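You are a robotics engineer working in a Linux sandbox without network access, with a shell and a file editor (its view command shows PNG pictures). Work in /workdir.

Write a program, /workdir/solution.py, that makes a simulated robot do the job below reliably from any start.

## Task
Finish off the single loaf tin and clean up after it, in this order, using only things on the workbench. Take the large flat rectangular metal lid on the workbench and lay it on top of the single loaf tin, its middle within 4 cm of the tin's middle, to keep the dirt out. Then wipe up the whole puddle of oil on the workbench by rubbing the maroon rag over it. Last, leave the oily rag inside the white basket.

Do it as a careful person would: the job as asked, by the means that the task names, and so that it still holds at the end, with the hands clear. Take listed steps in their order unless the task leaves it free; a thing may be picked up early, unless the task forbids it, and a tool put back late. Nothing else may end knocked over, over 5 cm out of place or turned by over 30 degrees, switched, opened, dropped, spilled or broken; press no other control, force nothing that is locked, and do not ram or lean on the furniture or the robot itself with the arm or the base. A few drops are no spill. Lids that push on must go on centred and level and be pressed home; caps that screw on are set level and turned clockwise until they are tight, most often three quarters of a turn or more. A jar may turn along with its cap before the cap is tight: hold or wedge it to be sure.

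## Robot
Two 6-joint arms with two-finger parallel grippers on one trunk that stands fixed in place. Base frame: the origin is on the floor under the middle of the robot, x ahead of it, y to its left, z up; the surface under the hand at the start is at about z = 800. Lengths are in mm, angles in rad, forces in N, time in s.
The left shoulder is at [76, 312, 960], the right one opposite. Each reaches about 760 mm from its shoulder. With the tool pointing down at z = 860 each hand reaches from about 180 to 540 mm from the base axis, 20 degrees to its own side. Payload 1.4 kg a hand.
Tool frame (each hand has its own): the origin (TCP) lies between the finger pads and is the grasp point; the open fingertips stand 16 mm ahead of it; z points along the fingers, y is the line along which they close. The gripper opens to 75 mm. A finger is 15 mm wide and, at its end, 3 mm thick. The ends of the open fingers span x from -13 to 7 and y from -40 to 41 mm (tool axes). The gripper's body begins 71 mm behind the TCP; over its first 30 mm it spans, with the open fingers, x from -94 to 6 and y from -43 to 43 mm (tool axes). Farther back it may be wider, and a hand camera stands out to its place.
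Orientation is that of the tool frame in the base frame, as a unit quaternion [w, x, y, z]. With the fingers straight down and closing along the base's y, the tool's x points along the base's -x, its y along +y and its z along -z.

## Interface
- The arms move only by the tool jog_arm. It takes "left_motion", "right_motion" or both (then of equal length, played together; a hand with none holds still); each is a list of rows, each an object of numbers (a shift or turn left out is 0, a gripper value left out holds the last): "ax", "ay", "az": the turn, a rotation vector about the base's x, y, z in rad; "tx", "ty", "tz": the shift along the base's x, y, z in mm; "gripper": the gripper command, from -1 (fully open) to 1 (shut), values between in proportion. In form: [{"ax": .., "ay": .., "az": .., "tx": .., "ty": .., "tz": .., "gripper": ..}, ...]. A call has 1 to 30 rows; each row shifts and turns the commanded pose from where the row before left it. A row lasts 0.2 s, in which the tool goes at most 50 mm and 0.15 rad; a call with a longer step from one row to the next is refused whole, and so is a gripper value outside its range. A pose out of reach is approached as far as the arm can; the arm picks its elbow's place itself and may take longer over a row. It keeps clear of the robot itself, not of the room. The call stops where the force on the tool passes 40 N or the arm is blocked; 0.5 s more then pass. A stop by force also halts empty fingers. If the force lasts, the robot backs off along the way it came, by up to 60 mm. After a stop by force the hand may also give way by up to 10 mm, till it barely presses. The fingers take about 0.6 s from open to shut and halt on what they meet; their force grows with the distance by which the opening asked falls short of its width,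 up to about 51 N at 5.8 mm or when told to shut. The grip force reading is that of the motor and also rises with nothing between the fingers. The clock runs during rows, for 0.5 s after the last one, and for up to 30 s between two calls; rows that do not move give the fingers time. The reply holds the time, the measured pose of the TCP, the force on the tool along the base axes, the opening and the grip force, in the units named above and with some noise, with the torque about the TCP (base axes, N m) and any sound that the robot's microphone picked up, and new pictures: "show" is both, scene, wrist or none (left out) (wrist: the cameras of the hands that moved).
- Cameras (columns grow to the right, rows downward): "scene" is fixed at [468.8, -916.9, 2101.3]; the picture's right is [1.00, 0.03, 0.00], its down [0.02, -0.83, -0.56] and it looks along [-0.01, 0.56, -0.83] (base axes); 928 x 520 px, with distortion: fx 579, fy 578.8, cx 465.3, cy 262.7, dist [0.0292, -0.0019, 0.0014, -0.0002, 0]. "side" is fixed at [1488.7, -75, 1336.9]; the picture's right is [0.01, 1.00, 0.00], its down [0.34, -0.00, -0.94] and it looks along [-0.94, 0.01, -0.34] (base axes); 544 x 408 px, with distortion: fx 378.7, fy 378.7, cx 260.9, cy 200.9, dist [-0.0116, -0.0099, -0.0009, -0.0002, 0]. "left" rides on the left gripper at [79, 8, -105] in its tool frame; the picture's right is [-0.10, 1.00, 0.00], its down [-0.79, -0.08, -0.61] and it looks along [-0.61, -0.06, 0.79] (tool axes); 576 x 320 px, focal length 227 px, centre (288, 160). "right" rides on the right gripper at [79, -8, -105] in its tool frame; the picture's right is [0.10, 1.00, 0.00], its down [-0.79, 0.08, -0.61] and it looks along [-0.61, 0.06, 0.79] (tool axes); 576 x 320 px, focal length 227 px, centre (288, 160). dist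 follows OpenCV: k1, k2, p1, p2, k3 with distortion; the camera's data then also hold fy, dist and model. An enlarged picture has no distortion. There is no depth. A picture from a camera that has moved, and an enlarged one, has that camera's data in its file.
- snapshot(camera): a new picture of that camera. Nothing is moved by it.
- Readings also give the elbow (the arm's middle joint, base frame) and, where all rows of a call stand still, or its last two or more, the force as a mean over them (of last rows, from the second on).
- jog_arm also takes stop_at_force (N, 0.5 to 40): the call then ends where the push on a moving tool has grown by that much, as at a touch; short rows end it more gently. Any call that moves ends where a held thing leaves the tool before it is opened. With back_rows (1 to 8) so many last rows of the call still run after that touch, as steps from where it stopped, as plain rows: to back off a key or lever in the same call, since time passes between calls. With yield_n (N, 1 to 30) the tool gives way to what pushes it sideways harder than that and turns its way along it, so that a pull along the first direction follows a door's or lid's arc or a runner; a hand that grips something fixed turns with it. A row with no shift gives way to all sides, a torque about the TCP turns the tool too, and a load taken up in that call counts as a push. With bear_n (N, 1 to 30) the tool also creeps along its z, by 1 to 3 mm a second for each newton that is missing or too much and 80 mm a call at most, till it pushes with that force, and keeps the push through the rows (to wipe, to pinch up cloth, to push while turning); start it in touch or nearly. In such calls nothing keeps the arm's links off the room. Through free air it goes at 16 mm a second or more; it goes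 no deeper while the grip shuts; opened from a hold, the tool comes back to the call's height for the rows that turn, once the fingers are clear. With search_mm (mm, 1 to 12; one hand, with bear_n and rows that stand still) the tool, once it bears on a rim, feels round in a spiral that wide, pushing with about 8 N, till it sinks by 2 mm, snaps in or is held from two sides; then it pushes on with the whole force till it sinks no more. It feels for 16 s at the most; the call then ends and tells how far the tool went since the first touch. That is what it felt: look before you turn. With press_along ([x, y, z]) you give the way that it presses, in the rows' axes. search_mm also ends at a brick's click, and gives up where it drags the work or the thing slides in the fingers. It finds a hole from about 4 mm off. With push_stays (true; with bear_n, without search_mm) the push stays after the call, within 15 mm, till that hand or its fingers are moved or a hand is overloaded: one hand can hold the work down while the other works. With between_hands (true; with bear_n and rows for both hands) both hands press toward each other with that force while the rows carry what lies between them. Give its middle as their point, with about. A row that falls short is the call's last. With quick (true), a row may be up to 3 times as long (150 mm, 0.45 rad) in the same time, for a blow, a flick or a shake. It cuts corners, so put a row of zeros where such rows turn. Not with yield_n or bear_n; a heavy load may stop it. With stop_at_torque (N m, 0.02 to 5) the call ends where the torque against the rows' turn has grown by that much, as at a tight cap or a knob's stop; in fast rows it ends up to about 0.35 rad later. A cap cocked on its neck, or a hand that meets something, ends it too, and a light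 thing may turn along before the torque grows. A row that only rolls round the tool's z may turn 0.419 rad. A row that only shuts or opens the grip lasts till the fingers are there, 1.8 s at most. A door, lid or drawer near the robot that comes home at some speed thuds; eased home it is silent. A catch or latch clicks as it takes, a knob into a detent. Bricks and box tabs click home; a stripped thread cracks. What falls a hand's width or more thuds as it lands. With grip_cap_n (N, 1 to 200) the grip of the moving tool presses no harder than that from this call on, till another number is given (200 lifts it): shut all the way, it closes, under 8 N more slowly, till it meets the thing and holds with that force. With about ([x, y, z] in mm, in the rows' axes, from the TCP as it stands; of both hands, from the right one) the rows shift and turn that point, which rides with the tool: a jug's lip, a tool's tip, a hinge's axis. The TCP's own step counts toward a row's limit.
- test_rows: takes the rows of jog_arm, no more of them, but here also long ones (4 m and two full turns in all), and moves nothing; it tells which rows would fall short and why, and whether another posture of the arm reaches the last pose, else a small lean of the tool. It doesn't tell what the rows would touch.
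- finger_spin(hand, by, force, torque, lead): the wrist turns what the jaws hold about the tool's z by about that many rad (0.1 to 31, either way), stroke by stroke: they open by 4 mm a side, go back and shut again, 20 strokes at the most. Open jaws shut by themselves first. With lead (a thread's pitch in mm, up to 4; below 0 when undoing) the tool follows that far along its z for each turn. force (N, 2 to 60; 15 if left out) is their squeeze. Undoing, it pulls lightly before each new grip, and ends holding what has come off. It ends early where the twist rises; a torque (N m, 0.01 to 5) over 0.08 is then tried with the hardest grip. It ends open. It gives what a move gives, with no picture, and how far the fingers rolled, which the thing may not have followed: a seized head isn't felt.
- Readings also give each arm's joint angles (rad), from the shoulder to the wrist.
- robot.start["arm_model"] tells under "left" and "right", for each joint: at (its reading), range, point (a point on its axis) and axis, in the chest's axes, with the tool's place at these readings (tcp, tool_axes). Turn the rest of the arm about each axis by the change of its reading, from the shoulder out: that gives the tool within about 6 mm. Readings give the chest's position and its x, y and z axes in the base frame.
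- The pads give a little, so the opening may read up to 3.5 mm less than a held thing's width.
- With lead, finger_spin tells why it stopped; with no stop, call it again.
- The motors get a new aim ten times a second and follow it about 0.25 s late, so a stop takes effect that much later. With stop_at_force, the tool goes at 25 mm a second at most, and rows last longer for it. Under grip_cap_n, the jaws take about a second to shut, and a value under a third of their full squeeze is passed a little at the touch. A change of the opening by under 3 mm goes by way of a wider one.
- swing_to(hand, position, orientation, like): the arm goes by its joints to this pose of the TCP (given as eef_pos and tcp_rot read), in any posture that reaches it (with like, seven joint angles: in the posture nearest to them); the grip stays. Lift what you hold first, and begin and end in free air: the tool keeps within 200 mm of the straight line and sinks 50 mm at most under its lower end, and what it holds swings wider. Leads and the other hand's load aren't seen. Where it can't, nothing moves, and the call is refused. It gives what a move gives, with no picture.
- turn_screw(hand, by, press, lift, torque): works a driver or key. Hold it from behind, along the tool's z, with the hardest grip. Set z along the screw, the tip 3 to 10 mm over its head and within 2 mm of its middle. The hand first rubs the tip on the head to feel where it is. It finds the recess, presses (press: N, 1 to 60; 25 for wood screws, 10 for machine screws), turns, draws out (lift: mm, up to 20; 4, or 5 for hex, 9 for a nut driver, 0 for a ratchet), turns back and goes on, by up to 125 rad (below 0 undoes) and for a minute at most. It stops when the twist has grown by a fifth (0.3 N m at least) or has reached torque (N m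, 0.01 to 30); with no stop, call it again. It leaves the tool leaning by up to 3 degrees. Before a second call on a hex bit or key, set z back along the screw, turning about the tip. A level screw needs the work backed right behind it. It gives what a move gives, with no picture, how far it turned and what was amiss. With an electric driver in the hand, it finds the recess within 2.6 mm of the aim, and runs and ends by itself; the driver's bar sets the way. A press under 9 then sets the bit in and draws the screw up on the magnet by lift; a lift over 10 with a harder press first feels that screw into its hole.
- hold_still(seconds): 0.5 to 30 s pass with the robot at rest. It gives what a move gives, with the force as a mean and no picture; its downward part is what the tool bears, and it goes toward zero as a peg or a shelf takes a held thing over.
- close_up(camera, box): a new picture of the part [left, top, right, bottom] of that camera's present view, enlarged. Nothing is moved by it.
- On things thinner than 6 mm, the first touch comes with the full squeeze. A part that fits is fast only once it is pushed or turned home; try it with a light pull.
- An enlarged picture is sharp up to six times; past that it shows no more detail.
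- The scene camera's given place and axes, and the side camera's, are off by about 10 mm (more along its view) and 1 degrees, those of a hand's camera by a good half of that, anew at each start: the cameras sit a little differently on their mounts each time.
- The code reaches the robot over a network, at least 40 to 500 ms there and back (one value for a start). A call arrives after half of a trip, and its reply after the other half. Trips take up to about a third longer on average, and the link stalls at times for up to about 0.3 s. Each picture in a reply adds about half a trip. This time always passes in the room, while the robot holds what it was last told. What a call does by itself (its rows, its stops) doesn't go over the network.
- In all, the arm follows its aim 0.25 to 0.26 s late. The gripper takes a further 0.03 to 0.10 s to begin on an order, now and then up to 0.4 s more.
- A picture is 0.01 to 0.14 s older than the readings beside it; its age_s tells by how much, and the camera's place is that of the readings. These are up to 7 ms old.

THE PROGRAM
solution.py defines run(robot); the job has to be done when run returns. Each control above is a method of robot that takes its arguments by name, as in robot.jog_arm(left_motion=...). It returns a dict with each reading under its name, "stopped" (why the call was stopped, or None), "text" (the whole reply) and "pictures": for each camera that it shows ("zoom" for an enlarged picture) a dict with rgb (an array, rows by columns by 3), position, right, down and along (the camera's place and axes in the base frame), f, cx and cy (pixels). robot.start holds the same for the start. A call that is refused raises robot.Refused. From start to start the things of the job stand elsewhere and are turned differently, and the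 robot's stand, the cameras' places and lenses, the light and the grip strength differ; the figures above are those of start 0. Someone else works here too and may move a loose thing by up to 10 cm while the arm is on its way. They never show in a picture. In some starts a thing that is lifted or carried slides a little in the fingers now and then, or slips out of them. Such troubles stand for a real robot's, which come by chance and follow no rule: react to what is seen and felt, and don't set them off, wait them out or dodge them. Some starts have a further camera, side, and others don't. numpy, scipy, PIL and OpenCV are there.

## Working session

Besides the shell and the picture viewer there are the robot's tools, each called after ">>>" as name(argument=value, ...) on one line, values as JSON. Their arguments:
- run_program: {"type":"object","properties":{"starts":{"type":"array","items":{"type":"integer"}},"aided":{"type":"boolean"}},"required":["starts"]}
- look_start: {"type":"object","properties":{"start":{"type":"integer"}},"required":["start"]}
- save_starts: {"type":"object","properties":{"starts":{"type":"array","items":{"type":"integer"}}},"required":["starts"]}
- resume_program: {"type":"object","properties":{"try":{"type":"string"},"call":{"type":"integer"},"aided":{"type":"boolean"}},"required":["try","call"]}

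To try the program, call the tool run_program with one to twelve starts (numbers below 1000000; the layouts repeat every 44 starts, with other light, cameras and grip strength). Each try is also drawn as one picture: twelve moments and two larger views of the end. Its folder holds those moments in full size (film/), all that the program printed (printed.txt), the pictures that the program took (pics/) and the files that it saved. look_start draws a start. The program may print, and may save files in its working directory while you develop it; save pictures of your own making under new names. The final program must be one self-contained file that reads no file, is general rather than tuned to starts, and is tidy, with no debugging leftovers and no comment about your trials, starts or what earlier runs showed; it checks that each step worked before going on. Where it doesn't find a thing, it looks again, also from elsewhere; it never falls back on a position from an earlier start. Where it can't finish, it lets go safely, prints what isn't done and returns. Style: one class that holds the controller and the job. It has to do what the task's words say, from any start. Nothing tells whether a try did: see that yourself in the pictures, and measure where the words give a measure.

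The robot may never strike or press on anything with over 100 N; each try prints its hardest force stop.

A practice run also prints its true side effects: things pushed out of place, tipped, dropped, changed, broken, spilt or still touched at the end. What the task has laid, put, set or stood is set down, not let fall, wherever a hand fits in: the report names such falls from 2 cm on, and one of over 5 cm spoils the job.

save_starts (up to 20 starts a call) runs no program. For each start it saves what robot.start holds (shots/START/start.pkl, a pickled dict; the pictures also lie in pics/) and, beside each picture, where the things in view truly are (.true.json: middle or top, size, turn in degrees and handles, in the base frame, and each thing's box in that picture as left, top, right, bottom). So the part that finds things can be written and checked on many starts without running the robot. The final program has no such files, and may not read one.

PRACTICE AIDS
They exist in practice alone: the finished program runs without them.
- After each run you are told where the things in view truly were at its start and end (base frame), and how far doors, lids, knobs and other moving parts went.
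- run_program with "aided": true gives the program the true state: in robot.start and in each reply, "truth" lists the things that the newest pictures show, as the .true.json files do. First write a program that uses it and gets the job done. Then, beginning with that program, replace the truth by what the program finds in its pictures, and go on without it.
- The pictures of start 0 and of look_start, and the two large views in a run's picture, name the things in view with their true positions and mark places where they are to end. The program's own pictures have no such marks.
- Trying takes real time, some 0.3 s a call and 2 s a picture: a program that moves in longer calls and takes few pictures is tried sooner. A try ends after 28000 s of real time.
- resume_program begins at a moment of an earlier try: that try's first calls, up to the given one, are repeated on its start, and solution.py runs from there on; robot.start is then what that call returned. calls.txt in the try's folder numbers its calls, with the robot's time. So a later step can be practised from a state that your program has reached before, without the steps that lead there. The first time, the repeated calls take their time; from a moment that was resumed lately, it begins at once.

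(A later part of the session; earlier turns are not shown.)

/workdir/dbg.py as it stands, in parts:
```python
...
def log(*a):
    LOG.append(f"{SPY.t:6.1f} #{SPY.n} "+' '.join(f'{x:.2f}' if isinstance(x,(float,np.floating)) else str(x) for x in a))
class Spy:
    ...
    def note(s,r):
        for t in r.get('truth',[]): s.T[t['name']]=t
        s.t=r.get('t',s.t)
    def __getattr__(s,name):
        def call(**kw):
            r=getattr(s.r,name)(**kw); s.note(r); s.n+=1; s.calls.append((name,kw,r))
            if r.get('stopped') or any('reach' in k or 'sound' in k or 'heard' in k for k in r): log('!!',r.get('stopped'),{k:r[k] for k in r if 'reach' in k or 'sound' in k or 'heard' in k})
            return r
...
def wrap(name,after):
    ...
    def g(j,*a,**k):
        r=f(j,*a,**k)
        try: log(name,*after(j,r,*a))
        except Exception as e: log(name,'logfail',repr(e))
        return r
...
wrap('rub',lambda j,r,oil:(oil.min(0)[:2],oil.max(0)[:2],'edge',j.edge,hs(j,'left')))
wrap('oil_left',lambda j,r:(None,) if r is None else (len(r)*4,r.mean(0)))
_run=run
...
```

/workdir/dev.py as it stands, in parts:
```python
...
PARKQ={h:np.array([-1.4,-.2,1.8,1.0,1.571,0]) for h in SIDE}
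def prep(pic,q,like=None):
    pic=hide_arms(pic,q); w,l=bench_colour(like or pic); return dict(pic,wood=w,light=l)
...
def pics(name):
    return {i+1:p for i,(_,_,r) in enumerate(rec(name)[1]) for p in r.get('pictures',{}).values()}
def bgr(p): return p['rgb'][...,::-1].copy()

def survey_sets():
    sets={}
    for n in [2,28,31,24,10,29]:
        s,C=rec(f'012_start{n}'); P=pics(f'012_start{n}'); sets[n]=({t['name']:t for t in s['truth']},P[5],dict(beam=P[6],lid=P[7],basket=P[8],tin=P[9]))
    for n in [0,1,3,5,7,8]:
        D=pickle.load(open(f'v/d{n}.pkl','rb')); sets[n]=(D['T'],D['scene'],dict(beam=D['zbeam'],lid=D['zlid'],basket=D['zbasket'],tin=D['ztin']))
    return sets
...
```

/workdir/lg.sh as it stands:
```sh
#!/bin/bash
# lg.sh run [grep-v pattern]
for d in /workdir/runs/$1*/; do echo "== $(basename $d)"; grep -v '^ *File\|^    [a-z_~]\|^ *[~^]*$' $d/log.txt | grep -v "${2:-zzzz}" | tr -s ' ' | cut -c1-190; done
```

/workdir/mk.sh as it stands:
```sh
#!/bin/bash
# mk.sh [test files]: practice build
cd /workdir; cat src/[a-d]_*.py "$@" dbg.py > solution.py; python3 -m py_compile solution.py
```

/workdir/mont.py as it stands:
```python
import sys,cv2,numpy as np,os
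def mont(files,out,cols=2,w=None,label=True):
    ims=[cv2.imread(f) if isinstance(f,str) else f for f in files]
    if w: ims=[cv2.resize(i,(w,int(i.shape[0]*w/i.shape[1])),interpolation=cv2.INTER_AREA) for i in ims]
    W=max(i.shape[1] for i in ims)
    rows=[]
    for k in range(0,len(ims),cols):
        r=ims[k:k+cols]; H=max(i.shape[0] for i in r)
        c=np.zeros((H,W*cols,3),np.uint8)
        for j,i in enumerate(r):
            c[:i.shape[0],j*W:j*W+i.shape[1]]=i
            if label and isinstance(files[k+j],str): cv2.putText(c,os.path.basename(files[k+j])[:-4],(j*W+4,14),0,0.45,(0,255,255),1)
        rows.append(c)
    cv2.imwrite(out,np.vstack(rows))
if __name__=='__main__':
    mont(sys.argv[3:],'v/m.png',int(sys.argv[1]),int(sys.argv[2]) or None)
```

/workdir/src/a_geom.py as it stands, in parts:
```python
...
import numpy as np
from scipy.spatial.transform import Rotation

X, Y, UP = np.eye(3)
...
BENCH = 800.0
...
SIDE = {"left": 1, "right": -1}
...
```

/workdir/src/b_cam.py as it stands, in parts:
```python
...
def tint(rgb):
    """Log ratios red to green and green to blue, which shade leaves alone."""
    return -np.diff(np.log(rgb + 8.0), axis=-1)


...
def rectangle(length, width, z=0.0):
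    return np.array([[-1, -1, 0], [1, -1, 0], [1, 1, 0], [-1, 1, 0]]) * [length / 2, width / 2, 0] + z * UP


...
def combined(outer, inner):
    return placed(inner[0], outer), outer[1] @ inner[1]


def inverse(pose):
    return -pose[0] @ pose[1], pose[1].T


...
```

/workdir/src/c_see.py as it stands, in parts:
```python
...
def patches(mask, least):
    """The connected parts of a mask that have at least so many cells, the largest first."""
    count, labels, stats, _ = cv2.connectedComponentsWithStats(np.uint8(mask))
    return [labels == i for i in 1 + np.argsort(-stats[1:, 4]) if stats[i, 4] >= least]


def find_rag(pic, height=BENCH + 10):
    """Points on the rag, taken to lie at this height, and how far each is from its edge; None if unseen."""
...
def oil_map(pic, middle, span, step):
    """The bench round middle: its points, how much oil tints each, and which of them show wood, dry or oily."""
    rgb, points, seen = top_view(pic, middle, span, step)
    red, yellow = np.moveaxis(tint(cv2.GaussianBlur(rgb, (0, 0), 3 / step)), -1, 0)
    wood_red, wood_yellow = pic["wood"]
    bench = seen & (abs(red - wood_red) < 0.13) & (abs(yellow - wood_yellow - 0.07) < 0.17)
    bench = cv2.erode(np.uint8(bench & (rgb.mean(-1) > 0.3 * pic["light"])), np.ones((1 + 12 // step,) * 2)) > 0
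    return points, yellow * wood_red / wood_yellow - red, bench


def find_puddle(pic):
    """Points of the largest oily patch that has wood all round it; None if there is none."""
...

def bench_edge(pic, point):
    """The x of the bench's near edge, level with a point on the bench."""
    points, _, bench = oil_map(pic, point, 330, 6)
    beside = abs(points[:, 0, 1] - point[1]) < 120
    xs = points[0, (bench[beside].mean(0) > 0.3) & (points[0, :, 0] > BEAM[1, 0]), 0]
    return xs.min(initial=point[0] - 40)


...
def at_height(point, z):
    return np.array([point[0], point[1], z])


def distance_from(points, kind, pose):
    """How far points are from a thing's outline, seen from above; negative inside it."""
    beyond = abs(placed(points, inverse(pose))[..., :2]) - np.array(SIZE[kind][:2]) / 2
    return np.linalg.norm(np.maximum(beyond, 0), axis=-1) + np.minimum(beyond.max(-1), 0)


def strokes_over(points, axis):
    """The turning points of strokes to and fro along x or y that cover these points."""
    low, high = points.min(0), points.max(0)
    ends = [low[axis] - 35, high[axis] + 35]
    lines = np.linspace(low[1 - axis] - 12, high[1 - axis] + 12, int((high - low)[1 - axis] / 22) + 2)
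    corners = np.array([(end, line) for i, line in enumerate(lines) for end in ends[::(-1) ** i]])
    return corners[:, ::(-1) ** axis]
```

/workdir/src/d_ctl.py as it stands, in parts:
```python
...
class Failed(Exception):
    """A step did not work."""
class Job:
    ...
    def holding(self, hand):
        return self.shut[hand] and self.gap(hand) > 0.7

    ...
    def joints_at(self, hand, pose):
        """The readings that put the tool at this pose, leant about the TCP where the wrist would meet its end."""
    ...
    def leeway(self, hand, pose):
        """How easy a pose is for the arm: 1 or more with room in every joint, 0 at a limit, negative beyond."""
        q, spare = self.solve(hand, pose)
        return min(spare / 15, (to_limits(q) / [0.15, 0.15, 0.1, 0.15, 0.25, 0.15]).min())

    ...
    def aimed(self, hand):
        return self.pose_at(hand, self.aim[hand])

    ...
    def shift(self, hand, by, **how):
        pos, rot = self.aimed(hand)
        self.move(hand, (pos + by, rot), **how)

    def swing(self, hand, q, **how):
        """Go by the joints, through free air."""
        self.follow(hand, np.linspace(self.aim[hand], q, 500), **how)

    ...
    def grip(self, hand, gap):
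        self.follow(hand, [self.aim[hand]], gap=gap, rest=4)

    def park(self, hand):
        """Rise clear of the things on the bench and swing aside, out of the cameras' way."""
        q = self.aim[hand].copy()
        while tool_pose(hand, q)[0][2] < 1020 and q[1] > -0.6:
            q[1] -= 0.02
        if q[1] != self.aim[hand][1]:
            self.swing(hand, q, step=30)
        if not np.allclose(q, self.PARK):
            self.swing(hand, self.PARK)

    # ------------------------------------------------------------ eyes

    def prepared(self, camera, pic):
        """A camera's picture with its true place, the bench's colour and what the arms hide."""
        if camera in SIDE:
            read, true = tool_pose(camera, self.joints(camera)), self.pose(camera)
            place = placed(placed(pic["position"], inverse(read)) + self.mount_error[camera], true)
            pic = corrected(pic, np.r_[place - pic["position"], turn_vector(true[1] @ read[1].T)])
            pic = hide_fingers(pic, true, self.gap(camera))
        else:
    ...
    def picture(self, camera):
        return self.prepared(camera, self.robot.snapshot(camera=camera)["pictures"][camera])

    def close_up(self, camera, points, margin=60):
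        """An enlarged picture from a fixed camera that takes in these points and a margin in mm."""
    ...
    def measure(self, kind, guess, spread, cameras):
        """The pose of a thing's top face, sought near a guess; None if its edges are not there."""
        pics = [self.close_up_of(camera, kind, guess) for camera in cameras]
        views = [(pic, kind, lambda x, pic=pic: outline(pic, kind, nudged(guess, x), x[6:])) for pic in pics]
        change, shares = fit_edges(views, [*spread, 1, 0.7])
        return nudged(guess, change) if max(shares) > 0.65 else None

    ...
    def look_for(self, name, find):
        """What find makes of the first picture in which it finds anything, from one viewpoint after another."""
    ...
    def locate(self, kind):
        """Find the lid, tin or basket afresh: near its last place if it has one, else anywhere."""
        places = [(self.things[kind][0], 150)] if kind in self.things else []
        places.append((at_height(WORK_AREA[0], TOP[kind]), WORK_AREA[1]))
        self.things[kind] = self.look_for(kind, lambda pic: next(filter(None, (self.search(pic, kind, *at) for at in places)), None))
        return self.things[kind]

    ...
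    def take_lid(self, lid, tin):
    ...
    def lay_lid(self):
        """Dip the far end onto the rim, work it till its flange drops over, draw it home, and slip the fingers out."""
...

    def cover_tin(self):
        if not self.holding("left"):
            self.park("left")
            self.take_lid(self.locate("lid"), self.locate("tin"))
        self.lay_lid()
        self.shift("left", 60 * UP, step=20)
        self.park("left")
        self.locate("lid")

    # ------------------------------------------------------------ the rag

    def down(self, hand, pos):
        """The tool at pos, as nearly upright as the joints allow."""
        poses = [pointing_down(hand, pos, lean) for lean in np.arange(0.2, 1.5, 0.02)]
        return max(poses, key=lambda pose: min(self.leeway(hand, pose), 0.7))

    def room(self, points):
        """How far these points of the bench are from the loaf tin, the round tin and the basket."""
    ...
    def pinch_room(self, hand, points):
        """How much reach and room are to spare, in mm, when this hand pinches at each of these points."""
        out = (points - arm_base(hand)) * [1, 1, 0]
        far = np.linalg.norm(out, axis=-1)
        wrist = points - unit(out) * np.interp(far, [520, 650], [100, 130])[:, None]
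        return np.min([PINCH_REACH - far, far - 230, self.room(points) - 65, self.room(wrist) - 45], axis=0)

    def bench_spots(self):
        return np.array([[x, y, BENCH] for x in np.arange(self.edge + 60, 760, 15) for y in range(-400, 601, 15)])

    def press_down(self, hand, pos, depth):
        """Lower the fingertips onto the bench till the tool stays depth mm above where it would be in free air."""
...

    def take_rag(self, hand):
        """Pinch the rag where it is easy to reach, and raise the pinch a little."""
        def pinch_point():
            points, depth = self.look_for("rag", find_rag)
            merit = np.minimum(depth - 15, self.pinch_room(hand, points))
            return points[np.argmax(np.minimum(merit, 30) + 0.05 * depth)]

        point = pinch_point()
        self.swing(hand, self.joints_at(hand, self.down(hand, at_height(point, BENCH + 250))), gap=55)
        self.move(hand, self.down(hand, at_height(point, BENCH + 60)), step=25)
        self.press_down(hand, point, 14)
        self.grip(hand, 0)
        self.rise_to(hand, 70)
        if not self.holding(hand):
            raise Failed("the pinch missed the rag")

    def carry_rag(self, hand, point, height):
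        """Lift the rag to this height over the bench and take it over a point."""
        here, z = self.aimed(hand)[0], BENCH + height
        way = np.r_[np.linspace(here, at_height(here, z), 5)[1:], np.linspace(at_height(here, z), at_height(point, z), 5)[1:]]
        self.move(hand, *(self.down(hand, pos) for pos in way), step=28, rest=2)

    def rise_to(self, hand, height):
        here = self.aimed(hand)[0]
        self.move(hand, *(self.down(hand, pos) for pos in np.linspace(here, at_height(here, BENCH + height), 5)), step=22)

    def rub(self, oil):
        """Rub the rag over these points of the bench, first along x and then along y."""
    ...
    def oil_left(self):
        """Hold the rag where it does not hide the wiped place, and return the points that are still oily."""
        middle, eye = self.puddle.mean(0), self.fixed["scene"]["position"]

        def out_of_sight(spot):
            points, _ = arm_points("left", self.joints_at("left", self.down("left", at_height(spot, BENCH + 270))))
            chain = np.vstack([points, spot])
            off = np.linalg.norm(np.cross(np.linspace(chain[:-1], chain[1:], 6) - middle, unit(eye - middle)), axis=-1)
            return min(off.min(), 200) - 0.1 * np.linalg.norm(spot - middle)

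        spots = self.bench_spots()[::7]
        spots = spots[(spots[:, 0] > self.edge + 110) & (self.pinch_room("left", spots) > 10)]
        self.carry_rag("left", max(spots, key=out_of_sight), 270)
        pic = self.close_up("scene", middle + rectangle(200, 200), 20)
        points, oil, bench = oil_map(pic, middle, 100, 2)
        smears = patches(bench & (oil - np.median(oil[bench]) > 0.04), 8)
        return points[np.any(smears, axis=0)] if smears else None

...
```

```bash
cd /workdir && python3 - <<'E'
import re
p='src/c_see.py'; s=open(p).read()
s=s.replace("tint(cv2.GaussianBlur(rgb, (0, 0), 3 / step))","tint(cv2.GaussianBlur(rgb, (0, 0), 1.2))")
s=s.replace('''def bench_edge(pic, point):''','''def find_smears(pic, middle):
    """The points round middle that are oily, down to single drops; None if that place is hidden."""
    points, oil, bench = oil_map(pic, middle, 90, 1)
    if bench[40:-40, 40:-40].mean() < 0.97:
        return None
    low, usual = np.percentile(oil[bench], [16, 50])
    smears = patches(bench & (oil - usual > np.clip(3.3 * (usual - low), 0.033, 0.045)), 3)
    return points[np.any([np.zeros_like(bench), *smears], axis=0)]


def bench_edge(pic, point):''')
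s=s.replace('''    ends = [low[axis] - 35, high[axis] + 35]
    lines = np.linspace(low[1 - axis] - 12, high[1 - axis] + 12, int((high - low)[1 - axis] / 22) + 2)''','''    ends = [low[axis] - 58, high[axis] + 58]
    lines = np.linspace(low[1 - axis] - 25, high[1 - axis] + 25, int((high - low)[1 - axis] / 18) + 4)''')
open(p,'w').write(s)

p='src/d_ctl.py'; s=open(p).read()
a=s.index('    def cover_tin(self):'); b=s.index('    # ------------------------------------------------------------ the rag')
s=s[:a]+'''    def lid_is_on(self):
        """Whether the lid lies level on the loaf tin's rim, centred and in line with it."""
        lid = self.measure("lid", self.locate("lid"), [8, 8, 12, 0.03, 0.03, 0.03], self.fixed)
        if lid is None:
            return False
        pos, rot = combined(inverse(self.things["tin"]), lid)
        return np.linalg.norm(pos[:2]) < 28 and abs(pos[2]) < 25 and abs(rot[0, 0]) > np.cos(0.15)

    def cover_tin(self):
        if not self.holding("left"):
            self.withdraw("left")
            if "tin" in self.things and self.lid_is_on():
                return
            self.take_lid(self.locate("lid"), self.locate("tin"))
        self.lay_lid()
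        self.shift("left", 60 * UP, step=20)
        self.park("left")
        if not self.lid_is_on():
            raise Failed("the lid does not lie on the tin")

'''+s[b:]
s=s.replace('''    # ------------------------------------------------------------ eyes
''','''    def withdraw(self, hand):
        """Draw empty fingers back from whatever they may be under, and park."""
        pos, rot = self.aimed(hand)
        if pos[2] < BENCH + 140 and self.leeway(hand, (pos - 50 * rot[:, 2], rot)) > 0:
            self.shift(hand, -50 * rot[:, 2], step=15)
        self.park(hand)

    # ------------------------------------------------------------ eyes
''')
a=s.index('    def take_rag(self, hand):'); b=s.index('    def carry_rag(')
s=s[:a]+'''    def take_rag(self, hand):
        """Pinch the rag where it is easy to reach, and raise the pinch a little."""
        self.withdraw(hand)
        points, depth = self.look_for("rag", find_rag)
        merit = np.minimum(depth - 15, self.pinch_room(hand, points))
        point = points[np.argmax(np.minimum(merit, 30) + 0.05 * depth)]
        self.swing(hand, self.joints_at(hand, self.down(hand, at_height(point, BENCH + 250))), gap=55)
        self.rise_to(hand, 90)
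        now = find_rag(self.picture("scene"))
        if now is not None and np.mean(cKDTree(points).query(now[0])[0] > 15) > 0.08:
            raise Failed("the rag is no longer where it was")
        self.rise_to(hand, 60)
        self.press_down(hand, point, 14)
        self.grip(hand, 0)
        self.rise_to(hand, 70)
        if not self.holding(hand):
            raise Failed("the pinch missed the rag")

'''+s[b:]
s=s.replace('''for pos in way), step=28, rest=2)
''','''for pos in way), step=28, rest=2)
        if not self.holding(hand):
            raise Failed("the rag is not in the hand")
''')
a=s.index('        pic = self.close_up("scene", middle + rectangle(200, 200), 20)')
s=s[:a]+'''        smears = find_smears(self.close_up("scene", middle + rectangle(180, 180), 10), middle)
        if smears is None:
            raise Failed("the wiped place is hidden")
        return smears

    def wipe_oil(self):
        if self.puddle is None:
            self.puddle = self.look_for("puddle", find_puddle)
            self.edge = bench_edge(self.picture("scene"), self.puddle.mean(0))
        if not self.holding("left"):
            self.take_rag("left")
        oil = self.puddle
        for _ in range(4):
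            self.rub(oil)
            oil = self.oil_left()
            if len(oil) == 0:
                return
        if len(oil) > 60:
            raise Failed("there is still oil on the bench")

    def pass_rag(self):
        """Lay the rag from the left hand on the bench where the right hand reaches it."""
        spots = self.bench_spots()
        merit = np.min([self.pinch_room(hand, spots) for hand in SIDE] + [spots[:, 0] - self.edge - 80], axis=0)
        self.carry_rag("left", spots[np.argmax(merit)], 270)
        self.rise_to("left", 35)
        self.grip("left", 60)
        self.rise_to("left", 150)

    def stow_rag(self):
        if self.holding("left"):
            self.pass_rag()
        self.park("left")
        if not self.holding("right"):
            self.withdraw("right")
            self.locate("basket")
            self.take_rag("right")
        self.carry_rag("right", self.things["basket"][0], 440)
        self.carry_rag("right", self.locate("basket")[0], 440)
        self.rise_to("right", 60)
        self.grip("right", 60)
        self.rise_to("right", 200)
        self.park("right")
        points, _ = self.look_for("rag", find_rag)
        if distance_from(points, "basket", self.locate("basket")).max() > 0:
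            raise Failed("the rag is not inside the basket")

    # ------------------------------------------------------------ the whole job

    def attempt(self, step):
        for _ in range(4):
            try:
                step()
                return True
            except (Failed, self.robot.Refused) as trouble:
                print(f"{step.__name__}: {trouble}")
        return False

    def work(self):
        for step in (self.survey, self.cover_tin, self.wipe_oil, self.stow_rag):
            if not self.attempt(step):
                print("Not done:", step.__name__)
                return


def run(robot):
    Job(robot).work()
'''
open(p,'w').write(s)
p='src/a_geom.py'; s=open(p).read()
s=s.replace("from scipy.spatial.transform","from scipy.spatial import cKDTree\nfrom scipy.spatial.transform")
open(p,'w').write(s)

p='dbg.py'; s=open(p).read()
s=s.replace("""        for t in r.get('truth',[]): s.T[t['name']]=t
""","""        for t in r.get('truth',[]):
            o=s.T.get(t['name']); s.T[t['name']]=t
            if o and 'centre' in t and 'centre' in o and np.linalg.norm(np.subtract(o['centre'],t['centre']))>6 and not (('lid' in t['name'] or 'rag' in t['name']) and KEEP.get('held')):
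                log('MOVED',t['name'],o['centre'],'->',t['centre'],'yaw',o.get('yaw'),t.get('yaw'),'tilt',t.get('tilt'))
        if 'left_finger_gap' in r: KEEP['held']=any(.5<r[h+'_finger_gap']<12 and r[h+'_finger_force']>10 for h in SIDE)
""")
s=s.replace("wrap('oil_left',lambda j,r:(None,) if r is None else (len(r)*4,r.mean(0)))","wrap('oil_left',lambda j,r,*a:(len(r),r.mean(0) if len(r) else ''))\nwrap('lid_is_on',lambda j,r:(r,KEEP['share']))\n_print=print\ndef print(*a): _print(*a); log('PRINT',*a)")
open(p,'w').write(s)
E
./mk.sh; cat > x2.py <<'E'
from dev import *
D=pickle.load(open('v/oil.pkl','rb'))
for k,(pic,mid) in D.items():
    r=find_smears(pic,mid); print(k,None if r is None else len(r), oil_map(pic,mid,90,1)[2][40:-40,40:-40].mean())
for n,(T,sc,_) in survey_sets().items():
    p=prep(sc,PARKQ); r=find_puddle(p); print(n,None if r is None else (len(r)*9,r.mean(0)[:2]-T['large tin lid']['centre'][:2],bench_edge(p,r.mean(0))-T['large tin lid']['centre'][0]))
E
python3 x2.py
```

```text
('015s0', 0) 1033 1.0
('015s0', 1) 0 1.0
('015s1', 2) 60 1.0
('015s2', 3) 5 1.0
2 (3465, array([-204.5, -241.5]), np.float64(-372.45714285714286))
28 (3654, array([-153.6, -232.4]), np.float64(-315.6305418719212))
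31 (3870, array([-181.9, -185.1]), np.float64(-355.92558139534884))
24 (3978, array([-153.1, -228.1]), np.float64(-321.13574660633486))
10 (3762, array([-163.2, -211.9]), np.float64(-337.2200956937799))
29 (4050, array([-231.3, -206.1]), np.float64(-411.3333333333333))
0 (3546, array([-174. , -213.4]), np.float64(-341.96192893401013))
1 (3609, array([-189.5, -238.8]), np.float64(-357.45885286783044))
3 (3825, array([-186.1, -196.8]), np.float64(-276.0705882352941))
5 (3438, array([-191.3, -205.8]), np.float64(-371.29057591623035))
7 (3888, array([-179.7, -176.9]), np.float64(-359.65277777777777))
8 (3780, array([-150.4, -235.6]), np.float64(-324.3714285714286))
```

>>> run_program(starts=[3,4,5,6,7,8,9,10], aided=true)

```text
start 3: the program ran to its end; ended at 199 s after 129 calls; force stops 0; side effects: none; picture: runs/016_start3/film.png
truly, at the start (base frame, mm): large tin lid middle [650.0, 416.0, 885.0], turned 0.0 degrees; large loaf tin middle [641.0, -85.0, 855.0], turned 88.0 degrees; maroon rag middle [713.0, 150.0, 808.0], its own corners [[589.0, 247.0, 800.0], [606.0, 22.0, 803.0], [818.0, 102.0, 800.0], [824.0, 264.0, 802.0]], 77% lying open; white basket middle [608.0, -356.0, 850.0], turned -178.0 degrees; 21 cm round tin middle [650.0, 420.0, 840.0], turned -90.0 degrees
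truly, at the end (base frame, mm): large tin lid middle [634.0, -83.0, 907.0], turned -92.0 degrees; large loaf tin middle [640.0, -85.0, 855.0], turned 88.0 degrees; maroon rag middle [600.0, -352.0, 820.0], its own corners [[613.0, -238.0, 810.0], [585.0, -332.0, 804.0], [643.0, -345.0, 804.0], [636.0, -345.0, 810.0]], 23% lying open; white basket middle [608.0, -356.0, 850.0], turned -178.0 degrees
truly, parts that move: spray bottle trigger turns from 0 (shut) to 20 (open) degrees: -0 at the start, -0 to -0 on the way, -0 at the end; kitchen scale tare button slides from 0 (shut) to 2 (open) mm: -0 at the start, -0 to -0 on the way, -0 at the end

start 4: the program ran to its end; ended at 258 s after 127 calls; force stops 0; side effects: none; picture: runs/016_start4/film.png
truly, at the start (base frame, mm): large tin lid middle [650.0, 366.0, 885.0], turned 0.0 degrees; large loaf tin middle [527.0, -120.0, 855.0], turned -90.0 degrees; maroon rag middle [713.0, 100.0, 808.0], its own corners [[589.0, 197.0, 800.0], [606.0, -28.0, 803.0], [818.0, 52.0, 800.0], [824.0, 214.0, 802.0]], 77% lying open; white basket middle [573.0, -408.0, 850.0], turned -178.0 degrees; 21 cm round tin middle [650.0, 370.0, 840.0], turned -90.0 degrees; striped drying cloth middle [450.0, 951.0, 801.0], its own corners [[330.0, 1083.0, 801.0], [316.0, 835.0, 803.0], [570.0, 821.0, 801.0], [581.0, 1070.0, 803.0]], 97% lying open
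truly, at the end (base frame, mm): large tin lid middle [520.0, -118.0, 907.0], turned -90.0 degrees; large loaf tin middle [526.0, -119.0, 855.0], turned -90.0 degrees; maroon rag middle [578.0, -410.0, 825.0], its own corners [[548.0, -326.0, 804.0], [555.0, -391.0, 827.0], [572.0, -371.0, 809.0], [635.0, -402.0, 814.0]], 18% lying open; white basket middle [573.0, -408.0, 850.0], turned -178.0 degrees
truly, parts that move: spray bottle trigger turns from 0 (shut) to 20 (open) degrees: -0 at the start, -0 to -0 on the way, -0 at the end; kitchen scale tare button slides from 0 (shut) to 2 (open) mm: -0 at the start, -0 to -0 on the way, -0 at the end

start 5: the program ran to its end; ended at 234 s after 131 calls; force stops 0; side effects: none; picture: runs/016_start5/film.png
truly, at the start (base frame, mm): large tin lid middle [700.0, 366.0, 885.0], turned 0.0 degrees; large loaf tin middle [766.0, -120.0, 855.0], turned -90.0 degrees; maroon rag middle [763.0, 100.0, 808.0], its own corners [[639.0, 197.0, 800.0], [656.0, -28.0, 803.0], [868.0, 52.0, 800.0], [874.0, 214.0, 802.0]], 77% lying open; white basket middle [661.0, -405.0, 850.0], turned -85.0 degrees; 21 cm round tin middle [700.0, 370.0, 840.0], turned -90.0 degrees
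truly, at the end (base frame, mm): large tin lid middle [759.0, -119.0, 915.0], turned -88.0 degrees; large loaf tin middle [764.0, -120.0, 855.0], turned -90.0 degrees; maroon rag middle [650.0, -401.0, 827.0], its own corners [[703.0, -336.0, 821.0], [658.0, -394.0, 810.0], [696.0, -403.0, 812.0], [645.0, -388.0, 819.0]], 16% lying open; white basket middle [661.0, -405.0, 850.0], turned -85.0 degrees
truly, parts that move: spray bottle trigger turns from 0 (shut) to 20 (open) degrees: -0 at the start, -0 to -0 on the way, -0 at the end; kitchen scale tare button slides from 0 (shut) to 2 (open) mm: -0 at the start, -0 to -0 on the way, -0 at the end

start 6: the program ran to its end; ended at 206 s after 128 calls; force stops 0; side effects: none; picture: runs/016_start6/film.png
truly, at the start (base frame, mm): large tin lid middle [550.0, 366.0, 885.0], turned 0.0 degrees; large loaf tin middle [620.0, -120.0, 855.0], turned -90.0 degrees; maroon rag middle [613.0, 100.0, 808.0], its own corners [[489.0, 197.0, 800.0], [506.0, -28.0, 803.0], [718.0, 52.0, 800.0], [724.0, 214.0, 802.0]], 77% lying open; white basket middle [517.0, -411.0, 850.0], turned 9.0 degrees; 21 cm round tin middle [550.0, 370.0, 840.0], turned -90.0 degrees; striped drying cloth middle [350.0, 951.0, 801.0], its own corners [[230.0, 1083.0, 801.0], [216.0, 835.0, 803.0], [470.0, 821.0, 801.0], [481.0, 1070.0, 803.0]], 97% lying open; kitchen scale tare button middle [804.0, -425.0, 819.0], slid to -0.0 (shut 0.0, open 2.0)
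truly, at the end (base frame, mm): large tin lid middle [613.0, -120.0, 907.0], turned -90.0 degrees; large loaf tin middle [620.0, -121.0, 855.0], turned -90.0 degrees; maroon rag middle [512.0, -422.0, 824.0], its own corners [[519.0, -406.0, 812.0], [508.0, -430.0, 804.0], [480.0, -454.0, 804.0], [570.0, -378.0, 804.0]], 23% lying open; white basket middle [517.0, -411.0, 850.0], turned 9.0 degrees
truly, parts that move: kitchen scale tare button slides from 0 (shut) to 2 (open) mm: -0 at the start, -0 to -0 on the way, -0 at the end; spray bottle trigger turns from 0 (shut) to 20 (open) degrees: -0 at the start, -0 to -0 on the way, -0 at the end

start 7: the program ran to its end; ended at 195 s after 133 calls; force stops 0; side effects: none; picture: runs/016_start7/film.png
truly, at the start (base frame, mm): large tin lid middle [650.0, 366.0, 885.0], turned 0.0 degrees; large loaf tin middle [627.0, -120.0, 855.0], turned -90.0 degrees; maroon rag middle [713.0, 100.0, 808.0], its own corners [[589.0, 197.0, 800.0], [606.0, -28.0, 803.0], [818.0, 52.0, 800.0], [824.0, 214.0, 802.0]], 77% lying open; white basket middle [547.0, -375.0, 850.0], turned -90.0 degrees; 21 cm round tin middle [650.0, 370.0, 840.0], turned -90.0 degrees; striped drying cloth middle [450.0, 951.0, 801.0], its own corners [[330.0, 1083.0, 801.0], [316.0, 835.0, 803.0], [570.0, 821.0, 801.0], [581.0, 1070.0, 803.0]], 97% lying open
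truly, at the end (base frame, mm): large tin lid middle [620.0, -118.0, 907.0], turned -90.0 degrees; large loaf tin middle [626.0, -120.0, 855.0], turned -90.0 degrees; maroon rag middle [537.0, -381.0, 822.0], its own corners [[484.0, -313.0, 804.0], [532.0, -335.0, 804.0], [524.0, -395.0, 804.0], [548.0, -363.0, 814.0]], 20% lying open; white basket middle [547.0, -375.0, 850.0], turned -90.0 degrees
truly, parts that move: spray bottle trigger turns from 0 (shut) to 20 (open) degrees: -0 at the start, -0 to -0 on the way, -0 at the end; kitchen scale tare button slides from 0 (shut) to 2 (open) mm: -0 at the start, -0 to -0 on the way, -0 at the end

start 8: the program ran to its end; ended at 217 s after 128 calls; force stops 0; side effects: none; picture: runs/016_start8/film.png
truly, at the start (base frame, mm): large tin lid middle [700.0, 366.0, 885.0], turned 0.0 degrees; large loaf tin middle [772.0, -120.0, 855.0], turned -90.0 degrees; maroon rag middle [763.0, 100.0, 808.0], its own corners [[639.0, 197.0, 800.0], [656.0, -28.0, 803.0], [868.0, 52.0, 800.0], [874.0, 214.0, 802.0]], 77% lying open; white basket middle [701.0, -406.0, 850.0], turned -87.0 degrees; 21 cm round tin middle [700.0, 370.0, 840.0], turned -90.0 degrees
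truly, at the end (base frame, mm): large tin lid middle [765.0, -119.0, 907.0], turned -90.0 degrees; large loaf tin middle [772.0, -120.0, 855.0], turned -90.0 degrees; maroon rag middle [698.0, -405.0, 823.0], its own corners [[714.0, -380.0, 830.0], [677.0, -369.0, 804.0], [701.0, -426.0, 804.0], [716.0, -397.0, 845.0]], 18% lying open; white basket middle [701.0, -406.0, 850.0], turned -87.0 degrees
truly, parts that move: spray bottle trigger turns from 0 (shut) to 20 (open) degrees: -0 at the start, -0 to -0 on the way, -0 at the end; kitchen scale tare button slides from 0 (shut) to 2 (open) mm: -0 at the start, -0 to -0 on the way, -0 at the end

start 9: the program ran to its end; ended at 203 s after 130 calls; force stops 0; side effects: none; picture: runs/016_start9/film.png
truly, at the start (base frame, mm): large tin lid middle [700.0, 366.0, 885.0], turned 0.0 degrees; large loaf tin middle [695.0, -105.0, 855.0], turned 85.0 degrees; maroon rag middle [763.0, 100.0, 808.0], its own corners [[639.0, 197.0, 800.0], [656.0, -28.0, 803.0], [868.0, 52.0, 800.0], [874.0, 214.0, 802.0]], 77% lying open; white basket middle [603.0, -408.0, 850.0], turned -90.0 degrees; 21 cm round tin middle [700.0, 370.0, 840.0], turned -90.0 degrees; striped drying cloth middle [500.0, 951.0, 801.0], its own corners [[380.0, 1083.0, 801.0], [366.0, 835.0, 803.0], [620.0, 821.0, 801.0], [631.0, 1070.0, 803.0]], 97% lying open
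truly, at the end (base frame, mm): large tin lid middle [689.0, -103.0, 907.0], turned -95.0 degrees; large loaf tin middle [695.0, -105.0, 855.0], turned 85.0 degrees; maroon rag middle [593.0, -407.0, 822.0], its own corners [[588.0, -347.0, 810.0], [547.0, -385.0, 804.0], [637.0, -385.0, 811.0], [554.0, -432.0, 832.0]], 17% lying open; white basket middle [603.0, -408.0, 850.0], turned -90.0 degrees
truly, parts that move: spray bottle trigger turns from 0 (shut) to 20 (open) degrees: -0 at the start, -0 to -0 on the way, -0 at the end; kitchen scale tare button slides from 0 (shut) to 2 (open) mm: -0 at the start, -0 to -0 on the way, -0 at the end

start 10: the program ran to its end; ended at 228 s after 130 calls; force stops 0; side effects: none; picture: runs/016_start10/film.png
truly, at the start (base frame, mm): large tin lid middle [650.0, 366.0, 885.0], turned 0.0 degrees; large loaf tin middle [713.0, -120.0, 855.0], turned -90.0 degrees; maroon rag middle [713.0, 100.0, 808.0], its own corners [[589.0, 197.0, 800.0], [606.0, -28.0, 803.0], [818.0, 52.0, 800.0], [824.0, 214.0, 802.0]], 77% lying open; white basket middle [634.0, -390.0, 850.0], turned -178.0 degrees; 21 cm round tin middle [650.0, 370.0, 840.0], turned -90.0 degrees; striped drying cloth middle [450.0, 951.0, 801.0], its own corners [[330.0, 1083.0, 801.0], [316.0, 835.0, 803.0], [570.0, 821.0, 801.0], [581.0, 1070.0, 803.0]], 97% lying open
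truly, at the end (base frame, mm): large tin lid middle [706.0, -114.0, 911.0], turned -90.0 degrees; large loaf tin middle [713.0, -120.0, 855.0], turned -90.0 degrees; maroon rag middle [624.0, -394.0, 822.0], its own corners [[575.0, -359.0, 804.0], [615.0, -364.0, 804.0], [667.0, -383.0, 813.0], [635.0, -392.0, 827.0]], 19% lying open; white basket middle [634.0, -390.0, 850.0], turned -177.0 degrees
truly, parts that move: spray bottle trigger turns from 0 (shut) to 20 (open) degrees: -0 at the start, -0 to -0 on the way, -0 at the end; kitchen scale tare button slides from 0 (shut) to 2 (open) mm: -0 at the start, -0 to -0 on the way, -0 at the end
```

```bash
cd /workdir; ./lg.sh 016 'locate\|true_cam\|see_held\|carry_rag\|true_arm'
```

```text
== 016_start10
 9.5 #22 lid_is_on False [100 91]
 77.0 #71 lid_is_on True [100 100]
 94.8 #82 press_down p [664.8 145.9 817.1] aim [656. 148. 797.3] lean 38 F [1.0, -1.8, 3.4] gap 55.0
 99.4 #84 take_rag p [653.9 148. 859.6] aim [656. 148. 870.] lean 34 F [-5.5, 1.0, -2.2] gap 2.0 rag [704.0, 108.0, 815.0] top 867.0
 110.3 #89 press_down p [470. 143.7 826.5] aim [463.3 144.6 809.1] lean 13 F [-0.2, 0.3, 6.0] gap 2.0
 157.1 #96 rub [428. 104.] [503. 185.] edge 294.51 p [482.3 132.6 819.8] aim [465.5 144.5 809.1] lean 16 F [7.2, -3.0, 2.6] gap 2.0
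 163.6 #98 oil_left 0 
 196.2 #115 press_down p [491.1 39.1 819.1] aim [488.6 37.2 799.8] lean 20 F [0.8, 1.0, 5.7] gap 55.0
 201.4 #117 take_rag p [488.4 33.6 860.3] aim [488.6 37.2 870. ] lean 19 F [11.4, 9.3, 1.1] gap 4.0 rag [481.0, 29.0, 847.0] top 886.0
== 016_start3
 9.0 #22 lid_is_on False [100 94]
 48.4 #61 MOVED large tin lid [635.0, -85.0, 915.0] -> [634.0, -83.0, 907.0] yaw -91.00 -92.00 tilt 0
 59.2 #69 lid_is_on True [100 100]
 72.8 #80 press_down p [671.4 183.3 819. ] aim [663.1 183.4 797.6] lean 39 F [-0.8, 0.2, 4.8] gap 55.0
 77.3 #82 take_rag p [663. 184.1 859.3] aim [663.1 183.4 870. ] lean 37 F [-6.9, 1.3, -1.6] gap 2.1 rag [705.0, 158.0, 816.0] top 879.0
 88.1 #88 press_down p [466.3 196.5 822.9] aim [463.2 197.7 804.3] lean 12 F [0.8, -1.0, 8.7] gap 2.1
 129.8 #95 rub [428. 155.] [503. 239.] edge 353.89 p [491.6 181.4 820.2] aim [465.5 197. 804.3] lean 18 F [5.2, -3.3, 3.2] gap 2.1
 134.6 #97 oil_left 0 
 167.0 #114 press_down p [502.6 105.4 824.7] aim [496. 100. 802.2] lean 34 F [1.7, 2.6, 5.2] gap 55.0
 173.4 #115 MOVED maroon rag [508.0, 102.0, 811.0] -> [499.0, 93.0, 838.0] yaw None None tilt None
 174.9 #116 take_rag p [494.8 98. 860.3] aim [496. 100. 870.] lean 30 F [-1.6, -1.5, -2.4] gap 3.6 rag [499.0, 93.0, 838.0] top 869.0
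== 016_start4
 10.6 #22 lid_is_on False [100 97]
 82.5 #62 MOVED large tin lid [522.0, -119.0, 913.0] -> [520.0, -118.0, 907.0] yaw -89.00 -90.00 tilt 0
 95.2 #70 lid_is_on True [100 100]
 117.3 #81 press_down p [660.7 140.2 819.9] aim [652.4 144. 798.2] lean 39 F [-9.0, 2.4, 3.4] gap 55.1
 122.6 #83 take_rag p [649.7 144.4 855.5] aim [652.4 144. 870. ] lean 36 F [1.5, -0.2, -1.9] gap 2.0 rag [706.0, 108.0, 812.0] top 857.0
 134.5 #88 press_down p [469.2 146.4 826.7] aim [464.1 147.4 809.5] lean 12 F [1.3, 1.0, 6.3] gap 2.0
 176.9 #94 rub [431. 107.] [503. 188.] edge 299.38 p [485.6 130.8 821. ] aim [467. 147.5 809.5] lean 17 F [3.6, -2.7, 3.7] gap 2.3
 183.3 #96 oil_left 0 
 219.5 #112 press_down p [458.9 163.5 828.1] aim [455.7 159.9 808.3] lean 36 F [-8.7, -8.3, 4.6] gap 55.1
 228.0 #114 take_rag p [455.5 157. 866. ] aim [455.7 159.9 870. ] lean 33 F [-8.8, -10.4, -2.1] gap 7.2 rag [470.0, 156.0, 844.0] top 886.0
 228.0 #114 MOVED maroon rag [470.0, 156.0, 844.0] -> [568.0, -297.0, 1226.0] yaw None None tilt None
 235.3 #115 MOVED maroon rag [568.0, -297.0, 1226.0] -> [594.0, -408.0, 1225.0] yaw None None tilt None
 241.1 #119 MOVED maroon rag [594.0, -408.0, 1225.0] -> [581.0, -407.0, 843.0] yaw None None tilt None
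 246.0 #120 MOVED maroon rag [581.0, -407.0, 843.0] -> [578.0, -410.0, 825.0] yaw None None tilt None
== 016_start5
 9.8 #22 lid_is_on False [100 79]
 84.1 #72 lid_is_on True [100 97]
 103.0 #83 press_down p [680. 157.4 818.1] aim [671.9 161.6 795.1] lean 42 F [4.3, -1.1, 3.0] gap 54.9
 107.5 #85 take_rag p [669.3 159.9 857.7] aim [671.9 161.6 870. ] lean 39 F [8.3, -1.9, -0.5] gap 2.2 rag [756.0, 109.0, 813.0] top 856.0
 119.5 #91 press_down p [516. 146.4 821.3] aim [513.4 148.6 802.6] lean 12 F [0.5, -0.2, 6.9] gap 2.2
 158.4 #97 rub [482. 110.] [548. 185.] edge 337.99 p [540.5 156.6 819.8] aim [515. 147.5 802.6] lean 17 F [6.8, 1.4, 6.1] gap 2.2
 164.6 #99 oil_left 0 
 198.4 #116 press_down p [530. 4.3 819.3] aim [524. -0. 798.8] lean 24 F [-2.9, -1.2, 3.4] gap 54.9
 198.4 #116 MOVED maroon rag [518.0, 17.0, 812.0] -> [524.0, 15.0, 812.0] yaw None None tilt None
 206.8 #118 take_rag p [521.9 -0.6 859.6] aim [524. -0. 870.] lean 22 F [-4.0, -2.8, -2.2] gap 6.2 rag [512.0, 7.0, 844.0] top 891.0
== 016_start6
 9.1 #22 lid_is_on False [100 73]
 53.6 #61 MOVED large tin lid [614.0, -121.0, 914.0] -> [613.0, -120.0, 907.0] yaw -90.00 -90.00 tilt 0
 65.0 #69 lid_is_on True [100 94]
 79.2 #79 MOVED maroon rag [613.0, 99.0, 806.0] -> [620.0, 92.0, 804.0] yaw None None tilt None
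 80.3 #80 press_down p [611.8 99.9 817.5] aim [604.7 105.1 799.6] lean 30 F [-1.7, 0.4, 4.2] gap 55.0
 88.3 #82 take_rag p [604. 103.8 863.1] aim [604.7 105.1 870. ] lean 26 F [11.4, -4.4, 1.2] gap 2.8 rag [611.0, 92.0, 821.0] top 868.0
 100.2 #88 press_down p [368.9 145.1 818.2] aim [365. 147.5 802.3] lean 13 F [-2.3, 0.5, 9.6] gap 2.8
 140.3 #94 rub [332. 110.] [398. 185.] edge 189.69 p [395.3 152.2 817.9] aim [365. 147.5 802.3] lean 17 F [7.2, 0.8, 5.6] gap 2.8
 147.1 #96 oil_left 0 
 174.9 #111 MOVED maroon rag [383.0, 92.0, 819.0] -> [384.0, 93.0, 813.0] yaw None None tilt None
 177.5 #113 press_down p [361.6 94.3 822.3] aim [359.6 90.4 801.7] lean 12 F [1.1, 1.1, 6.0] gap 55.0
 181.8 #115 take_rag p [359.5 87.7 860.3] aim [359.6 90.4 870. ] lean 10 F [0.3, 0.0, -1.6] gap 6.2 rag [379.0, 91.0, 838.0] top 884.0
== 016_start7
 8.9 #22 lid_is_on False [100 100]
 48.9 #65 MOVED large tin lid [621.0, -119.0, 913.0] -> [620.0, -118.0, 907.0] yaw -90.00 -90.00 tilt 0
 59.9 #73 lid_is_on True [100 100]
 73.6 #84 press_down p [659.6 132. 817.6] aim [652. 136. 795.9] lean 39 F [-6.2, 2.6, 4.2] gap 55.0
 79.9 #85 MOVED maroon rag [714.0, 101.0, 808.0] -> [702.0, 107.0, 816.0] yaw None None tilt None
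 81.4 #86 take_rag p [650.5 136.6 858.1] aim [652. 136. 870.] lean 37 F [5.1, -1.7, -2.0] gap 3.0 rag [702.0, 107.0, 816.0] top 882.0
 81.4 #86 MOVED maroon rag [702.0, 107.0, 816.0] -> [481.0, 141.0, 956.0] yaw None None tilt None
 85.4 #87 MOVED maroon rag [481.0, 141.0, 956.0] -> [488.0, 139.0, 827.0] yaw None None tilt None
 89.8 #90 MOVED maroon rag [488.0, 139.0, 820.0] -> [489.0, 138.0, 814.0] yaw None None tilt None
 92.0 #92 press_down p [468.7 148.1 819.6] aim [464.9 150. 802.5] lean 12 F [-0.7, -0.1, 6.2] gap 3.0
 92.0 #92 MOVED maroon rag [489.0, 138.0, 813.0] -> [501.0, 103.0, 816.0] yaw None None tilt None
 99.7 #93 MOVED maroon rag [501.0, 103.0, 816.0] -> [525.0, 129.0, 813.0] yaw None None tilt None
 106.3 #94 MOVED maroon rag [525.0, 129.0, 813.0] -> [463.0, 129.0, 811.0] yaw None None tilt None
 112.9 #95 MOVED maroon rag [463.0, 129.0, 811.0] -> [478.0, 136.0, 814.0] yaw None None tilt None
 133.3 #99 rub [428. 107.] [503. 191.] edge 293.62 p [485.7 133.6 817.8] aim [465.5 149. 802.5] lean 17 F [8.6, -5.5, 4.2] gap 2.2
 139.1 #101 oil_left 0 
 167.8 #118 press_down p [480.4 105.4 818.8] aim [475. 99.1 796.4] lean 29 F [-10.5, -9.7, 4.4] gap 55.0
 167.8 #118 MOVED maroon rag [472.0, 92.0, 811.0] -> [471.0, 99.0, 812.0] yaw None None tilt None
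 172.2 #120 take_rag p [473. 99.1 857.6] aim [475. 99.1 870. ] lean 26 F [8.1, 8.5, 0.3] gap 3.0 rag [464.0, 91.0, 834.0] top 881.0
 188.5 #127 MOVED maroon rag [533.0, -384.0, 827.0] -> [537.0, -381.0, 822.0] yaw None None tilt None
== 016_start8
 9.4 #22 lid_is_on False [97 94]
 57.0 #61 MOVED large tin lid [767.0, -118.0, 914.0] -> [765.0, -119.0, 907.0] yaw -90.00 -90.00 tilt 0
 68.4 #69 lid_is_on True [100 100]
 84.5 #80 press_down p [683.7 167.1 817.4] aim [675.5 167. 796.4] lean 42 F [-1.0, 0.1, 3.4] gap 55.0
 92.6 #82 take_rag p [674.4 168.8 857.7] aim [675.5 167. 870. ] lean 39 F [-4.5, 1.1, -1.7] gap 2.3 rag [756.0, 108.0, 813.0] top 866.0
 103.8 #88 press_down p [520.3 146.8 821.8] aim [515. 146.6 803.4] lean 13 F [3.3, -1.1, 6.2] gap 2.3
 142.5 #94 rub [482. 110.] [551. 185.] edge 350.68 p [534.6 156.3 818.6] aim [516.5 147.5 803.4] lean 15 F [6.1, 1.0, 4.4] gap 2.3
 148.7 #96 oil_left 0 
 183.7 #113 press_down p [521.9 6. 817.3] aim [516. 4. 792.5] lean 23 F [1.0, 0.7, 6.2] gap 55.0
 192.0 #115 take_rag p [514.2 0.7 859.3] aim [516. 4. 870.] lean 20 F [-8.6, -5.2, -2.6] gap 7.8 rag [511.0, 2.0, 841.0] top 878.0
 192.0 #115 MOVED maroon rag [511.0, 2.0, 841.0] -> [702.0, -407.0, 1242.0] yaw None None tilt None
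== 016_start9
 9.1 #22 lid_is_on False [100 97]
 54.2 #64 MOVED large tin lid [689.0, -104.0, 914.0] -> [689.0, -103.0, 907.0] yaw -94.00 -95.00 tilt 0
 65.2 #72 lid_is_on True [100 100]
 80.1 #83 press_down p [680.6 153.8 823. ] aim [670.9 156.4 797.6] lean 45 F [-4.5, 0.8, 3.4] gap 54.8
 84.0 #85 take_rag p [669.8 156.4 857.3] aim [670.9 156.4 870. ] lean 41 F [10.7, -2.9, -1.1] gap 1.9 rag [752.0, 106.0, 811.0] top 850.0
 93.9 #90 press_down p [518.3 146.7 830.2] aim [514.1 147.9 809.1] lean 12 F [-1.4, 0.4, 6.1] gap 1.9
 134.1 #96 rub [479. 107.] [551. 188.] edge 342.16 p [535.8 130.7 824.7] aim [515. 147.5 809.1] lean 17 F [-2.1, 0.6, 2.8] gap 1.9
 140.4 #98 oil_left 0 
 171.1 #115 press_down p [526.7 114.2 822.4] aim [521.2 107.2 799.5] lean 39 F [-0.9, 0.1, 3.6] gap 55.1
 179.1 #117 take_rag p [519.4 106. 855.8] aim [521.2 107.2 870. ] lean 35 F [2.0, 2.2, -2.2] gap 7.4 rag [516.0, 99.0, 841.0] top 873.0
```

```bash
cd /workdir && cat > oil.py <<'E'
# oil.py RUN : last oil close-up (colour + oil index) and final scene picture per start
import sys
from dev import *
ims=[]
for d in sorted(glob.glob(f'runs/{sys.argv[1]}_*'),key=lambda d:int(d.split('start')[1])):
    n=d[5:]; P=pics(n); L=[l for l in open(d+'/log.txt') if ' oil_left ' in l or ' see_oil ' in l]
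    if not L: continue
    i=int(L[-1].split('#')[1].split()[0]); p=P[max(k for k in P if k<=i)]; rgb=p['rgb'].astype(np.float32)
    t=tint(cv2.GaussianBlur(rgb,(0,0),2.5)); h,wd=t.shape[:2]; s=np.s_[h//2-150:h//2+150,wd//2-190:wd//2+190]
    w=np.median(t[s].reshape(-1,2),0); o=t[...,1]*w[0]/w[1]-t[...,0]
    im=cv2.resize(np.hstack([bgr(p)[s],cv2.cvtColor(np.uint8(np.clip(100+o*1500,0,255)),cv2.COLOR_GRAY2BGR)[s]]),None,fx=.66,fy=.66,interpolation=cv2.INTER_AREA)
    cv2.putText(im,n,(3,13),0,.45,(0,255,255)); ims.append(im)
mont(ims,'v/m.png',3)
E
python3 oil.py 016
python3 - <<'E'
p='/workdir/dbg.py'; s=open(p).read()
s=s.replace(">6 and not (('lid' in t['name'] or 'rag' in t['name']) and KEEP.get('held'))",">(20 if 'rag' in t['name'] else 10) and not (('lid' in t['name'] or 'rag' in t['name']) and KEEP.get('held'))")
s=s.replace("any(.5<r[h+'_finger_gap']<12 and r[h+'_finger_force']>10 for h in SIDE)","'job' in KEEP and any(KEEP['job'].shut.values())")
s=s.replace("        r=f(j,*a,**k)\n","        KEEP['job']=j; r=f(j,*a,**k)\n")
open(p,'w').write(s)
E
./mk.sh
```

```text
(no output)
```

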